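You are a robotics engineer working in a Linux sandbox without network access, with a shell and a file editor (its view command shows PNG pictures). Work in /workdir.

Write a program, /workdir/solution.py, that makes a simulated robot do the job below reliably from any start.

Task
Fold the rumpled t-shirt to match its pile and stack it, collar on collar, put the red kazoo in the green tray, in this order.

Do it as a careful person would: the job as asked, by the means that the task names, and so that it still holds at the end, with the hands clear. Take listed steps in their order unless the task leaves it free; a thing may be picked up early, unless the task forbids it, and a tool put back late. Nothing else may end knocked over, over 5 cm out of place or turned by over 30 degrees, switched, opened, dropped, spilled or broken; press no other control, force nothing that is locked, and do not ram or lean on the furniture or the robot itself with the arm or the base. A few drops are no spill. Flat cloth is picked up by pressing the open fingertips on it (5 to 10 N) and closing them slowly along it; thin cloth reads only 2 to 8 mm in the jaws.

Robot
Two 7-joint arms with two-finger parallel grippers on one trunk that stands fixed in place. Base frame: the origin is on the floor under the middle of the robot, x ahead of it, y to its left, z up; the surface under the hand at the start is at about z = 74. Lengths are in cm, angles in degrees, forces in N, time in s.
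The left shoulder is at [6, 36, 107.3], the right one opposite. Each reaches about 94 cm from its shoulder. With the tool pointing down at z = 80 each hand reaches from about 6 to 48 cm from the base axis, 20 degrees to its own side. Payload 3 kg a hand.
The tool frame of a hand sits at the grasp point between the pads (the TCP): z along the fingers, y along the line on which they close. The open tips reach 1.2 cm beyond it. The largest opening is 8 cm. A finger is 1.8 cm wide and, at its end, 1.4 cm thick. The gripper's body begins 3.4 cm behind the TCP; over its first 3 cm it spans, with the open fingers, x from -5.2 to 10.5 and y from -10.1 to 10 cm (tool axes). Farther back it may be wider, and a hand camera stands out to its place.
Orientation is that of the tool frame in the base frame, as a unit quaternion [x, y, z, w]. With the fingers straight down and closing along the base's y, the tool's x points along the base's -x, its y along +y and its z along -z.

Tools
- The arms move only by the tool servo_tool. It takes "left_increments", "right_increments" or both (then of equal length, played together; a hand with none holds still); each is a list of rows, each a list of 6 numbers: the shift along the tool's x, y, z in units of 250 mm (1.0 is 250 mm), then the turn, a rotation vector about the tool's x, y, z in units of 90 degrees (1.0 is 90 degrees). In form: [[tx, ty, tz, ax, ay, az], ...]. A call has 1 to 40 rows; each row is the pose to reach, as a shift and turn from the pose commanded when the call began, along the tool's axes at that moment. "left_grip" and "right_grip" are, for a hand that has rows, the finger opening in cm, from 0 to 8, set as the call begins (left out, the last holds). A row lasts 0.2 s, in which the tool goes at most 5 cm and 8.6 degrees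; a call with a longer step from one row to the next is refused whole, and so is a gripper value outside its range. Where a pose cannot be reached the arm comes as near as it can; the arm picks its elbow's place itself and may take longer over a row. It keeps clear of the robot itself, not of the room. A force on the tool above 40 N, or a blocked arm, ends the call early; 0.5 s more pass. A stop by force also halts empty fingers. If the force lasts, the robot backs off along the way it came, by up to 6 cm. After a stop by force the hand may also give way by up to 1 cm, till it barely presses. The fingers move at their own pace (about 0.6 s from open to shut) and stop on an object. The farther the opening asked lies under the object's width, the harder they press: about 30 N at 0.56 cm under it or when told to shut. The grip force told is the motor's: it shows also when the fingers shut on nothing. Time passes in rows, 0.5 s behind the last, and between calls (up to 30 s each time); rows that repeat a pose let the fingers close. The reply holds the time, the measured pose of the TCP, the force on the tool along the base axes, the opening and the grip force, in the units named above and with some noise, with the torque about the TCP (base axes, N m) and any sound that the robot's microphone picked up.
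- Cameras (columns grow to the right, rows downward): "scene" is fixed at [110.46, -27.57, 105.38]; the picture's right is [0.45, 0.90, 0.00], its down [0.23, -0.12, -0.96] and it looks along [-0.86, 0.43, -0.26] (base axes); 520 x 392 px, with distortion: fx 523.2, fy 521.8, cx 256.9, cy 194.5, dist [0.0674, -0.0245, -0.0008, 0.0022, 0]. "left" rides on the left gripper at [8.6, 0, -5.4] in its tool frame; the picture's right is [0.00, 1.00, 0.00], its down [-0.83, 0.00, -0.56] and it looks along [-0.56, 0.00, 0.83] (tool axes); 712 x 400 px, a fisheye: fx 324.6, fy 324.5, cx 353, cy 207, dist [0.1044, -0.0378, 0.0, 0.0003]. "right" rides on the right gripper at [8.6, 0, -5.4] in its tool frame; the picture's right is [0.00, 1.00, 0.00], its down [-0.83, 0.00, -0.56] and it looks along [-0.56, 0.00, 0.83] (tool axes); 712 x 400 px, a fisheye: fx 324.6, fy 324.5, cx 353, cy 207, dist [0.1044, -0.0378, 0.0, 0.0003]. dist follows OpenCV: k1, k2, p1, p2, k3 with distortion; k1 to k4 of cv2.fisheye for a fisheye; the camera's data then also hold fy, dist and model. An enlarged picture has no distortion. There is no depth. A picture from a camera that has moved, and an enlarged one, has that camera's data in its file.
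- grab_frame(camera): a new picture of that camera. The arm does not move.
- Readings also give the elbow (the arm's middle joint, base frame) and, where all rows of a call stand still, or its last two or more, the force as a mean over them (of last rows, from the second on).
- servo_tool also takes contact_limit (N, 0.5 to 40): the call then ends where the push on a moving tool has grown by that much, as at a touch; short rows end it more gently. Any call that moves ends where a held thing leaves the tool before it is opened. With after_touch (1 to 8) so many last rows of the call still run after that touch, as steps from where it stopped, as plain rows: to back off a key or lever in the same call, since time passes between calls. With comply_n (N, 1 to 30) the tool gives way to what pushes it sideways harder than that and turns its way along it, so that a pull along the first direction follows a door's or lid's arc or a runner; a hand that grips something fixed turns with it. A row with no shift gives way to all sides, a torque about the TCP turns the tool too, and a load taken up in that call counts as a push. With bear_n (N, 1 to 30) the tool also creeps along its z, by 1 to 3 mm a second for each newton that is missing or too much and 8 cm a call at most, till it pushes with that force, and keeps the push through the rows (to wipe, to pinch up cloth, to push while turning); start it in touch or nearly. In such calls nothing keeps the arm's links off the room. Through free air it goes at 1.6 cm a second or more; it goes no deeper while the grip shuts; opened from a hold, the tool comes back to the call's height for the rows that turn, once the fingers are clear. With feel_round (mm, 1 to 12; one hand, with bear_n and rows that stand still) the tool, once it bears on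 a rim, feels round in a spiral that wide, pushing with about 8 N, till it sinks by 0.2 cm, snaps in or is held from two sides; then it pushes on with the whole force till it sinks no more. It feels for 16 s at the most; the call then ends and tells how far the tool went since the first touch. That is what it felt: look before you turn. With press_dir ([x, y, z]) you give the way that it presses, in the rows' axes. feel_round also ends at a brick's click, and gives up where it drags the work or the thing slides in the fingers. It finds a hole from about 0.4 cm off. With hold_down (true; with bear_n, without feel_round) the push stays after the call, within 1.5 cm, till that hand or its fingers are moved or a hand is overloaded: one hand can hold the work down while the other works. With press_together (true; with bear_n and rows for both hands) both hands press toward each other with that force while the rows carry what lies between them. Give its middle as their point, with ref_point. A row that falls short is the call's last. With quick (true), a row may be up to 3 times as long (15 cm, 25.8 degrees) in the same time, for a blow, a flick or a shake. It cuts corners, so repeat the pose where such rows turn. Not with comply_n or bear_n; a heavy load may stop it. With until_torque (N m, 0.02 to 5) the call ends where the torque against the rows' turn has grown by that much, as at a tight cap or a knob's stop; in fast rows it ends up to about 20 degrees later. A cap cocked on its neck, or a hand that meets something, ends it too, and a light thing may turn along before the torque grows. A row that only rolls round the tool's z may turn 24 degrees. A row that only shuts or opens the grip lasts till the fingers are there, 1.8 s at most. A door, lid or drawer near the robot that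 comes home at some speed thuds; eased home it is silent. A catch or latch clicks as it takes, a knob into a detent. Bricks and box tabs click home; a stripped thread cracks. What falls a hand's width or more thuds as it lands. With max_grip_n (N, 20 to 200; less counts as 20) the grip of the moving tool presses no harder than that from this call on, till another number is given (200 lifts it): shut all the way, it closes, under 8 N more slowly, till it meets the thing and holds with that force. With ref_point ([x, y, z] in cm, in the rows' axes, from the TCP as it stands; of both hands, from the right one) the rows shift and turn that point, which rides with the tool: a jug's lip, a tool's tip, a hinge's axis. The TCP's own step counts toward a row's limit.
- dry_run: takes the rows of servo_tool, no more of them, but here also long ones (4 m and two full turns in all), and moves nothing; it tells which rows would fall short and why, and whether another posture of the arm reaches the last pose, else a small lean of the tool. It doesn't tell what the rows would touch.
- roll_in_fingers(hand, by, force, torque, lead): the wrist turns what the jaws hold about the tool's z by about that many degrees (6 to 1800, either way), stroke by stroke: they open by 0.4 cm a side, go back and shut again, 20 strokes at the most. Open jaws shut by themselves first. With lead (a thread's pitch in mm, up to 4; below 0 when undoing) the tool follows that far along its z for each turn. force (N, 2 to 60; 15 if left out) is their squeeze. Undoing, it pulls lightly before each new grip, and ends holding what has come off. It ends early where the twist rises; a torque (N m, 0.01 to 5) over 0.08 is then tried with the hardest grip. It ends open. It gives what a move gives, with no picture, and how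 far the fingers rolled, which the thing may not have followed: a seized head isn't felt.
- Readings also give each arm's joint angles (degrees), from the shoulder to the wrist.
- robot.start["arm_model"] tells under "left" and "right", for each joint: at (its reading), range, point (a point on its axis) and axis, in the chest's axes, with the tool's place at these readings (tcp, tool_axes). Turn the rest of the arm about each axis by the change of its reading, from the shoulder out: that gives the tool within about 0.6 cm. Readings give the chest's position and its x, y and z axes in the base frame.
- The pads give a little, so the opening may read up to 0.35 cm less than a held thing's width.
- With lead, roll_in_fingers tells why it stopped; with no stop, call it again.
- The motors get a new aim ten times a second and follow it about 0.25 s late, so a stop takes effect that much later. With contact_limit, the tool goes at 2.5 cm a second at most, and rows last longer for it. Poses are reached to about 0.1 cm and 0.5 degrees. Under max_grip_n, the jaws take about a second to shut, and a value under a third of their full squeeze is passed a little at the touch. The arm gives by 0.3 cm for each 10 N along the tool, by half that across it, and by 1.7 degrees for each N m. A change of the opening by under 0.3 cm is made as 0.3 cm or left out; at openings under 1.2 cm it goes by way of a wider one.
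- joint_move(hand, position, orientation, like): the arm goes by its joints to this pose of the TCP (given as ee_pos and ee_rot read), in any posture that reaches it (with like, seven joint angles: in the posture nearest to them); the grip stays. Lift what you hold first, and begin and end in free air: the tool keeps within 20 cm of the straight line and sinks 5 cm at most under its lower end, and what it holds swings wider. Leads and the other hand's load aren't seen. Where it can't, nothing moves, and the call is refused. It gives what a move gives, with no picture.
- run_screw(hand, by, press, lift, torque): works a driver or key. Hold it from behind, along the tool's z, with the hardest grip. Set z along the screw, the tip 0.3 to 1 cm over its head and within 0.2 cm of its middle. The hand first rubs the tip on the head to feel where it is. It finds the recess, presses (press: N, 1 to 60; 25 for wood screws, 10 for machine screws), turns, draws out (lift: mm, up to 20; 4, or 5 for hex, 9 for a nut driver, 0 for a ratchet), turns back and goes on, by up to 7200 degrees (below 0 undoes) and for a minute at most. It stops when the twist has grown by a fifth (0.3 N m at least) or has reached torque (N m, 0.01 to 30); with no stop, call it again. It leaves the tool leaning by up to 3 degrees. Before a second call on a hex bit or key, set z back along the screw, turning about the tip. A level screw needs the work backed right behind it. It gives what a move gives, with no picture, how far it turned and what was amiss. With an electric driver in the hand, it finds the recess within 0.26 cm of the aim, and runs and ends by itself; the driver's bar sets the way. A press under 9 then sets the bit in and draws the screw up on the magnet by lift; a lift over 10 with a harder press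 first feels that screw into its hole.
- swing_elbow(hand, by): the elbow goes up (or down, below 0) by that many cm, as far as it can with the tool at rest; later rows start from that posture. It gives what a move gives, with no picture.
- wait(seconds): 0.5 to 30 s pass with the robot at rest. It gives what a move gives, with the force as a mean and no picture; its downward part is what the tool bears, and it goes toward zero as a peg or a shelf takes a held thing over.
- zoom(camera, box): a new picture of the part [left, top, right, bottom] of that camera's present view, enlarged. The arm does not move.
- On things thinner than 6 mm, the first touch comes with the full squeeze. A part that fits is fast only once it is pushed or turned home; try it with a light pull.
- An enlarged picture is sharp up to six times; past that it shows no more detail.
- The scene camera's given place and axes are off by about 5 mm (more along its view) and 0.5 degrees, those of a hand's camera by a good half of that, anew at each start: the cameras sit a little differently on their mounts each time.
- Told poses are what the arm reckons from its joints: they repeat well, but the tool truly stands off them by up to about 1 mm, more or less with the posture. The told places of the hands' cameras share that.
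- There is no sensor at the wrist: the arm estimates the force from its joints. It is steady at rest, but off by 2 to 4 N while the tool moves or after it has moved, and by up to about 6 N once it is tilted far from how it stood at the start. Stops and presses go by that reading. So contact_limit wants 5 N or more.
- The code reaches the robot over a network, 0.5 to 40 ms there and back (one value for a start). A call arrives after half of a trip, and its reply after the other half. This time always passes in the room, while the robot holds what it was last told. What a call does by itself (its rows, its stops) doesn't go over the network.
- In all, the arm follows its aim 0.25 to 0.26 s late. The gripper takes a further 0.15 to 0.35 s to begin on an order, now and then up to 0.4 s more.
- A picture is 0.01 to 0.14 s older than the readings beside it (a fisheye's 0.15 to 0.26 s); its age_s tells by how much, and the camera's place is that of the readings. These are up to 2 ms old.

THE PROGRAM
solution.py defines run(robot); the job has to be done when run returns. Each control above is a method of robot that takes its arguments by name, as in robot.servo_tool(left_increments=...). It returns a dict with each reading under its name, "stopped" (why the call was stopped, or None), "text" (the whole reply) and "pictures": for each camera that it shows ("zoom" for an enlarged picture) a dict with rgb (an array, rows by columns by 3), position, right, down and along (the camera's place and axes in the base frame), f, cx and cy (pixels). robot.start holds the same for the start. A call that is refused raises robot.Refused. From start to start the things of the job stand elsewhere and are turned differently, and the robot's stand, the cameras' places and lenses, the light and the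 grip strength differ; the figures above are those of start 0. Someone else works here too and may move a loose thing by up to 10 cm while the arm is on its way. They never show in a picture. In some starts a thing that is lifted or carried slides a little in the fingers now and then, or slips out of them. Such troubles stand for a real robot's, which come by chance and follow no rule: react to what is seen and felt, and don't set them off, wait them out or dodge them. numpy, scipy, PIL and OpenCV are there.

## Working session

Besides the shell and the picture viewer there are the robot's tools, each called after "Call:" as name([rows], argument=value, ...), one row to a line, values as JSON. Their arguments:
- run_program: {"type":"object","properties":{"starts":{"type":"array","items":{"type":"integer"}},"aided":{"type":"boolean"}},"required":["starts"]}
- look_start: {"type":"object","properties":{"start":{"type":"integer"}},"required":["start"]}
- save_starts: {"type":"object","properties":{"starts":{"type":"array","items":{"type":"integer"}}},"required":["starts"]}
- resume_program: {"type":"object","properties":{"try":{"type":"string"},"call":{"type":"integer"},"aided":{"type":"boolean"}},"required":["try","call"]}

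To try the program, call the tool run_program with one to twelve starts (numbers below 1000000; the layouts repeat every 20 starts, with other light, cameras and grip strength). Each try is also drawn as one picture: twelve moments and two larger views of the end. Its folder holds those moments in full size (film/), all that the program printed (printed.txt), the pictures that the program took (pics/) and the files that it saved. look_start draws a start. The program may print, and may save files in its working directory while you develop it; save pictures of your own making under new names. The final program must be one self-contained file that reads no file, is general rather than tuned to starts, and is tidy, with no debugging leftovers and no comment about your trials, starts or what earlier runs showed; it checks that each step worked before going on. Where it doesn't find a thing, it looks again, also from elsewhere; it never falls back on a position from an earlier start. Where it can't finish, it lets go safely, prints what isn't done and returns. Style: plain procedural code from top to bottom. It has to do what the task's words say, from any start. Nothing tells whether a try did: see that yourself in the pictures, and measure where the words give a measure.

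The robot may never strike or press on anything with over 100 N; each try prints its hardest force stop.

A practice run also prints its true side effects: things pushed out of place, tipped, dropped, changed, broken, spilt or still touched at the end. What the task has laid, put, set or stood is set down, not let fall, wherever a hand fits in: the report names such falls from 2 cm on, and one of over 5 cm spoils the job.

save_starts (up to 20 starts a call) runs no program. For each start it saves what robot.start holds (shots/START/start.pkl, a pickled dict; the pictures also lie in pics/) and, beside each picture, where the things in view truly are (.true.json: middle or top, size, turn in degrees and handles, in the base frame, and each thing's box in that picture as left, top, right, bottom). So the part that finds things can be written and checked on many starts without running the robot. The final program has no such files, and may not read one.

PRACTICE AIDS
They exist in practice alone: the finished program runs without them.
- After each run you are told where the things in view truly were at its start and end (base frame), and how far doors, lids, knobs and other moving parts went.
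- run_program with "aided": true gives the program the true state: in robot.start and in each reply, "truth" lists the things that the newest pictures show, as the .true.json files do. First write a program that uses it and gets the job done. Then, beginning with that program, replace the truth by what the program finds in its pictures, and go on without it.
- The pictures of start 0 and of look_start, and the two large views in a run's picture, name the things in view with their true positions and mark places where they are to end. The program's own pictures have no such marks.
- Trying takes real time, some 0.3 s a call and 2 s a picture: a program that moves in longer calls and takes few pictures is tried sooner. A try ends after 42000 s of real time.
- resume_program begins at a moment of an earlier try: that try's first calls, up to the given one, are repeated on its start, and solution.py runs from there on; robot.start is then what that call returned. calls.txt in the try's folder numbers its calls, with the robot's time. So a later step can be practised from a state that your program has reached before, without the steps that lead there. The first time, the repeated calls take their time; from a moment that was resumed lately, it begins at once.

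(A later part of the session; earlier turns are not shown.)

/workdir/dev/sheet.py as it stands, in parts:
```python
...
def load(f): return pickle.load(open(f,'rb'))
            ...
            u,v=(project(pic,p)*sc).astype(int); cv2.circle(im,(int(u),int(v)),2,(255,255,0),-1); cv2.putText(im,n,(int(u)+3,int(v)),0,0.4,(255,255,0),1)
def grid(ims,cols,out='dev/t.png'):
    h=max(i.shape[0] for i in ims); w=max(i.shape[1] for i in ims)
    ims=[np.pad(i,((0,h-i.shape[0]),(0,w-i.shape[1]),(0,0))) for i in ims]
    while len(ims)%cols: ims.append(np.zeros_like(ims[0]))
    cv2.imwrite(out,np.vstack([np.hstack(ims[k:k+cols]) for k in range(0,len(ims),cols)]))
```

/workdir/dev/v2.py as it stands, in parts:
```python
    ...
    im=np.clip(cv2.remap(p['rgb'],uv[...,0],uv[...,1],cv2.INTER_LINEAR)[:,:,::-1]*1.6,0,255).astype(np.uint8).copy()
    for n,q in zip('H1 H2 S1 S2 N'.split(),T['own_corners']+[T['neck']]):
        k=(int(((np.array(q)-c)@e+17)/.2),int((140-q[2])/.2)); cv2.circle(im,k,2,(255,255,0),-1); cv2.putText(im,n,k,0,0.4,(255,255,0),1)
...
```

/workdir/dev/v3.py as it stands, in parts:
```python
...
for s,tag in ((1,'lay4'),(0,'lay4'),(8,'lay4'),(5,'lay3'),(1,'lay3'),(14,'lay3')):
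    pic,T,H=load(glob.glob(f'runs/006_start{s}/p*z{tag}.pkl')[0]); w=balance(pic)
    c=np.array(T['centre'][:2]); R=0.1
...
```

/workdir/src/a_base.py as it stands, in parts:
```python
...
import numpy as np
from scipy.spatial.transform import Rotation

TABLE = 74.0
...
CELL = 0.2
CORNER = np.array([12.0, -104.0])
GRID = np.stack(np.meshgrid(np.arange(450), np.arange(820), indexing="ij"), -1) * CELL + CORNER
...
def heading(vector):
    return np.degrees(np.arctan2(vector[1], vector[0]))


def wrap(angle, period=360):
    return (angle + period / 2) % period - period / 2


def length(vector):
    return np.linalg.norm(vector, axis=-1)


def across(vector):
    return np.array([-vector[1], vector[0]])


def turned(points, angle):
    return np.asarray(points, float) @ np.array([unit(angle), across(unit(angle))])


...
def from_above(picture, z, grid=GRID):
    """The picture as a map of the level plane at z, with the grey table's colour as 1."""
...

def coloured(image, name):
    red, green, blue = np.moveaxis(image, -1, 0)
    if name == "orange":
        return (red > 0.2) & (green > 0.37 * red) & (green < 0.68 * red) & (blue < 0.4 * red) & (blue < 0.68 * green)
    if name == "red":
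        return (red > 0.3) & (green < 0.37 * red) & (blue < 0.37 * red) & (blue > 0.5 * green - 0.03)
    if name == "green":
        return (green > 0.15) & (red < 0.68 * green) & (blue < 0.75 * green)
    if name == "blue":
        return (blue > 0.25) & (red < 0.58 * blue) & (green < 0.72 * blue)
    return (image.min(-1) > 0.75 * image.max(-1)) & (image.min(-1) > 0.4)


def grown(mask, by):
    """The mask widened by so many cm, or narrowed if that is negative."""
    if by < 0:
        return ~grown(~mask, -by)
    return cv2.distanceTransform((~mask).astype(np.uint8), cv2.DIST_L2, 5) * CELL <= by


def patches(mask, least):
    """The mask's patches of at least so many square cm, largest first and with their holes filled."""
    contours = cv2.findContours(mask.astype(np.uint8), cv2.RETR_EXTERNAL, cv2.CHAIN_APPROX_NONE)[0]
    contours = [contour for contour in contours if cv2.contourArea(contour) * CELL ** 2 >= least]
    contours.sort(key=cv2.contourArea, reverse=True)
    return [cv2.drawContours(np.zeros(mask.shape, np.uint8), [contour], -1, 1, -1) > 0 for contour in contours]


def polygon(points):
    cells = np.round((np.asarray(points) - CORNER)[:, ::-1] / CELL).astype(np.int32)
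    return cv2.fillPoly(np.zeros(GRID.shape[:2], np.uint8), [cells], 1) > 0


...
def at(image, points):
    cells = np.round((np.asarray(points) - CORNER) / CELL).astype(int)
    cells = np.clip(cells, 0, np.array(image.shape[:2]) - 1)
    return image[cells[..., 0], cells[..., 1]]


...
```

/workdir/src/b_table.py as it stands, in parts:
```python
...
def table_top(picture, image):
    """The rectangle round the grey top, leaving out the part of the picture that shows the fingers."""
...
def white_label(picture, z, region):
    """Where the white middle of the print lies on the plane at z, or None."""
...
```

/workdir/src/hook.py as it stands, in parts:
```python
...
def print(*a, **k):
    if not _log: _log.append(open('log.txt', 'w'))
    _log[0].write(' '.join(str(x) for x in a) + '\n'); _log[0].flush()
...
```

```bash
cd /workdir/src; python3 - <<'E'
s=open('a_base.py').read()
a=s.index('def coloured('); b=s.index('def grown(')
s=s[:a]+'''def coloured(image, name):
    red, green, blue = np.moveaxis(image, -1, 0)
    warm = (green - blue) / np.maximum(red - blue, 1e-3)  # 0 is red, 1 is yellow
    if name == "orange":
        return (red > 0.2) & (warm > 0.26) & (green < 0.69 * red) & (blue < 0.42 * red)
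    if name == "red":
        return (red > 0.3) & (abs(warm) < 0.24) & (np.maximum(green, blue) < 0.68 * red)
    if name == "green":
        return (green > 0.15) & (np.maximum(red, blue) < 0.8 * green)
    if name == "blue":
        return (blue > 0.25) & (np.maximum(red, green) < 0.76 * blue)
    return (image.min(-1) > 0.75 * image.max(-1)) & (image.min(-1) > 0.4)


'''+s[b:]
s=s.replace('from scipy.spatial.transform','from scipy.ndimage import gaussian_filter1d\nfrom scipy.spatial import cKDTree\nfrom scipy.spatial.transform')
open('a_base.py','w').write(s)
E
cat > c_shirt.py <<'E'


# ---------------------------------------------------------------- the shirt in a picture

# Half of the flat shirt: across from its middle, and up from its hem.
HEM, CUFF, COLLAR, PRINT = np.array([[14.6, 0], [24.3, 30.2], [0, 41.5], [0, 29.7]])
EDGE = [[0, 0], HEM, [14.8, 23.8], [18.6, 22.4], CUFF, [13.7, 37.6], [6.3, 41.5], [3.5, 40.6], [0, 40.3]]
SEAMS = [[[0, 1.1], [14, 1.1]], [[17.9, 23.2], [23.2, 30.5]],
         [[14.6, 24.2], [12.6, 27.5], [11.9, 31.5], [12.4, 35], [13.4, 37.2]],
         [[6, 40.3], [3.3, 39], [0, 38.6]]]
OUTLINE = np.vstack([EDGE, np.array(EDGE)[-2:0:-1] * [-1, 1]])


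def samples(lines):
    """Points 1.5 cm apart along lines on both halves of the shirt, and the normals there."""
    points, normals = [], []
    for line in lines:
        for start, end in zip(np.array(line[:-1], float), np.array(line[1:], float)):
            count = max(1, round(length(end - start) / 1.5))
            points += [start + (end - start) * (k + 0.5) / count for k in range(count)]
            normals += [-across(end - start) / length(end - start)] * count
    return [np.vstack([half, np.array(half) * [-1, 1]]) for half in (points, normals)]


def contour_of(mask):
    """The points round a patch and the outward normals there."""
    contour = max(cv2.findContours(mask.astype(np.uint8), cv2.RETR_EXTERNAL, cv2.CHAIN_APPROX_NONE)[0], key=len)
    points = contour[:, 0, ::-1] * CELL + CORNER
    tangents = gaussian_filter1d(points, 4, axis=0, order=1, mode="wrap")
    normals = tangents[:, ::-1] * [1, -1] / np.maximum(length(tangents), 1e-6)[:, None]
    if (normals * (points - points.mean(0))).sum() < 0:
        normals = -normals
    return points, normals


def dark_lines(picture, mask, z):
    """Points on the thin dark lines of stitching and creases, and the normals there."""
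    low, high = GRID[mask].min(0), GRID[mask].max(0)
    grid = np.stack(np.meshgrid(*(np.arange(a, b, 0.1) for a, b in zip(low, high)), indexing="ij"), -1)
    image = from_above(picture, z, grid)
    shade = cv2.GaussianBlur(np.log(image[..., 0] + 0.05), (0, 0), 1.1)
    xx, xy, yy = (cv2.Sobel(shade, -1, columns, 2 - columns) for columns in range(3))
    ridge = (xx + yy) / 2 + np.hypot((xx - yy) / 2, xy)
    cloth = at(grown(mask, -0.5), grid) & (cv2.blur(image[..., 0], (9, 9)) > 0.68 * np.median(image[at(mask, grid), 0]))
    lines = cloth & (ridge > max(0.05, 3.2 * np.percentile(ridge[cloth], 70)))
    angles = np.arctan2(2 * xy[lines], (xx - yy)[lines])[::2] / 2
    return grid[lines][::2], np.column_stack([np.cos(angles), np.sin(angles)])


def placed(fit, points):
    """Points of the flat shirt, where a fit puts them on the table."""
    return np.asarray(points, float) @ fit[:2] + fit[2]


def doubled(normals):
    """Normals with their angles doubled, so that opposite ones become equal."""
    return np.column_stack([normals[:, 0] ** 2 - normals[:, 1] ** 2, 2 * normals[:, 0] * normals[:, 1]])


def rough_fits(mask, features, label):
    """The few places and turns at which the flat shirt's edges and seams meet the most of what is seen."""
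    middle = GRID[mask].mean(0)
    cells = np.stack(np.meshgrid(*[np.arange(-56, 57)] * 2, indexing="ij"), -1) + middle
    near = []
    for (points, normals), period in zip(features, (360, 180)):
        maps = []
        for angle in range(0, 360, 15):
            chosen = points[abs(wrap(heading(normals.T) - angle, period)) < 20]
            empty = np.ones(cells.shape[:2], np.uint8)
            empty[tuple(np.clip(np.round(chosen - middle).astype(int) + 56, 0, 112).T)] = 0
            maps.append(np.exp(-np.minimum(cv2.distanceTransform(empty, cv2.DIST_L2, 3), 9) ** 2 / 3.5))
        near.append(maps)
    covered = at(mask, cells).astype(np.float32)
    printed = np.zeros_like(covered) if label is None else np.exp(-length(cells - label) ** 2 / 12)
    body = np.array([[u, v] for u in range(-12, 13, 6) for v in range(3, 40, 6)])
    found = []
    for angle in range(0, 360, 6):
        terms = [(covered, point, 0.5) for point in body] + [(printed, PRINT, 20)]
        for maps, (points, normals), weight in zip(near, PATTERN, (1.0, 0.7)):
            bins = np.round((heading(normals.T) + angle) / 15).astype(int) % 24
            terms += [(maps[index], point, weight) for index, point in zip(bins, points)]
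        offsets = np.round(turned([term[1] - [0, 22] for term in terms], angle)).astype(int) + 31
        score = sum(weight * image[i:i + 51, j:j + 51] for (image, _, weight), (i, j) in zip(terms, offsets))
        shift = np.array(np.unravel_index(score.argmax(), score.shape)) - 25
        found.append((score.max(), angle, middle + shift - turned([0, 22], angle)))
    fits = []
    for _, angle, origin in sorted(found, key=lambda item: -item[0]):
        if all(abs(wrap(angle - heading(fit[0]))) > 15 for fit in fits) and len(fits) < 4:
            fits.append(np.vstack([turned(np.eye(2), angle), origin]))
    return fits


def refined(fit, features):
    """The fit drawn onto the nearest like edges and seams, with a little stretch; and how well each point meets."""
    trees = [cKDTree(np.column_stack([points, 4 * kind(normals)]))
             for (points, normals), kind in zip(features, (np.asarray, lambda n: doubled(n) / 2))]
    for reach in (2.5, 2.5, 2, 2, 1.5, 1.5, 1.2, 1.2):
        rows, goals, meets = [], [], []
        for tree, (points, normals), kind in zip(trees, PATTERN, (np.asarray, lambda n: doubled(n) / 2)):
            normals = normals @ fit[:2]
            distance, index = tree.query(np.column_stack([placed(fit, points), 4 * kind(normals)]))
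            meets.append(np.exp(-(distance / reach) ** 2 / 2))
            weighted = normals * np.sqrt(meets[-1])[:, None]
            rows.append(np.column_stack([points[:, :1] * weighted, points[:, 1:] * weighted, weighted]))
            goals.append((tree.data[index, :2] * weighted).sum(1))
        rigid = turned(np.eye(2), heading(fit[0] - across(fit[1]))).ravel()
        rows += [25 * np.eye(6)[:4], 0.1 * np.eye(6)[4:]]
        goals += [25 * rigid, 0.1 * fit[2]]
        fit = np.linalg.lstsq(np.vstack(rows), np.concatenate(goals), rcond=None)[0].reshape(3, 2)
    return fit, meets


PATTERN = [samples([EDGE]), samples(SEAMS)]


def read_shirt(picture, mask):
    """Fit the flat shirt to what is seen of it, and tell whether its front is up."""
    z = TABLE + 0.4
    features = [contour_of(mask), dark_lines(picture, mask, z)]
    if len(features[1][0]) == 0:
        features[1] = (np.zeros((1, 2)), np.eye(2)[:1])
    label = white_label(picture, z, mask)
    best = None
    for fit in rough_fits(mask, features, label):
        fit, meets = refined(fit, features)
        flat = polygon(placed(fit, OUTLINE))
        overlap = (flat & mask).sum() / (flat | mask).sum()
        score = meets[0].sum() + 0.7 * meets[1].sum() + 30 * overlap
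        if label is not None:
            score += 20 * np.exp(-length(placed(fit, PRINT) - label) ** 2 / 12)
        if best is None or score > best["score"]:
            best = {"fit": fit, "score": score, "overlap": overlap, "meets": meets}
    image = from_above(picture, z)
    chest = mask & (length(GRID - placed(best["fit"], PRINT - [0, 1.5])) < 7)
    ink = grown(grown(chest & (image[..., 0] < 0.55 * np.median(image[mask, 0])), -0.25), 0.25)
    return dict(best, mask=mask, edge=features[0][0], lines=features[1][0], front=ink.sum() * CELL ** 2 > 6)
E
cat > ../dev/v4.py <<'E'
import pickle,glob,numpy as np,cv2,time,sys
exec(open('src/a_base.py').read()+open('src/b_table.py').read()+open('src/c_shirt.py').read())
def px(p,c): return (int((p[1]-c[1]+32)*6),int((p[0]-c[0]+32)*6))
def draw(pic,sh,T,txt):
    c=GRID[sh['mask']].mean(0); g=np.stack(np.meshgrid(*[np.arange(384)/6-32]*2,indexing='ij'),-1)+c
    im=np.clip(from_above(pic,74.4,g)[...,::-1]*150,0,255).astype(np.uint8).copy()
    for p in sh['lines'][::2]: im[px(p,c)[::-1]]=(0,0,0)
    for (P,_),m in zip(PATTERN,sh['meets']):
        for p,k in zip(placed(sh['fit'],P),m): cv2.circle(im,px(p,c),2,(int(255*(1-k)),int(255*k),0),-1)
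    if T:
        for n,p in zip('H1 H2 S1 S2 N'.split(),T['own_corners']+[T['neck']]): cv2.putText(im,n,px(p,c),0,0.4,(255,255,255),1)
    cv2.putText(im,f"{txt} s{sh['score']:.0f} o{sh['overlap']:.2f} {'F' if sh['front'] else 'B'}",(5,20),0,0.55,(255,255,0),2)
    return im,c
def grid(ims,cols,out='dev/t.png'):
    h=max(i.shape[0] for i in ims); w=max(i.shape[1] for i in ims)
    ims=[np.pad(i,((0,h-i.shape[0]),(0,w-i.shape[1]),(0,0))) for i in ims]
    while len(ims)%cols: ims.append(np.zeros_like(ims[0]))
    cv2.imwrite(out,np.vstack([np.hstack(ims[k:k+cols]) for k in range(0,len(ims),cols)]))
if __name__=='__main__':
    ims=[]
    for tag in ('lay3','lay4'):
      for s in (0,1,2,5,7,8,11,14):
        f=glob.glob(f'runs/006_start{s}/p*z{tag}.pkl')
        if not f: continue
        p0=pickle.load(open(glob.glob(f'runs/006_start{s}/p01*')[0],'rb'))[0]; tb=table_top(p0,from_above(p0,74))
        pic,T,H=pickle.load(open(f[0],'rb')); t=time.time()
        m=patches(coloured(from_above(pic,74.4),'orange')&tb,100)[0]
        sh=read_shirt(pic,m); print(s,tag,time.time()-t)
        ims.append(draw(pic,sh,T,str(s))[0])
    grid(ims,4)
E
cd ..; python3 dev/v4.py
```

```text
0 lay3 0.692274808883667
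1 lay3 0.7067873477935791
2 lay3 0.6939940452575684
5 lay3 0.7149019241333008
7 lay3 0.778052806854248
8 lay3 0.7003078460693359
11 lay3 0.7633211612701416
14 lay3 0.7607846260070801
0 lay4 0.7580966949462891
1 lay4 0.7996299266815186
5 lay4 0.7111270427703857
7 lay4 0.705155611038208
8 lay4 0.7303950786590576
11 lay4 0.7942886352539062
14 lay4 0.7171216011047363
```

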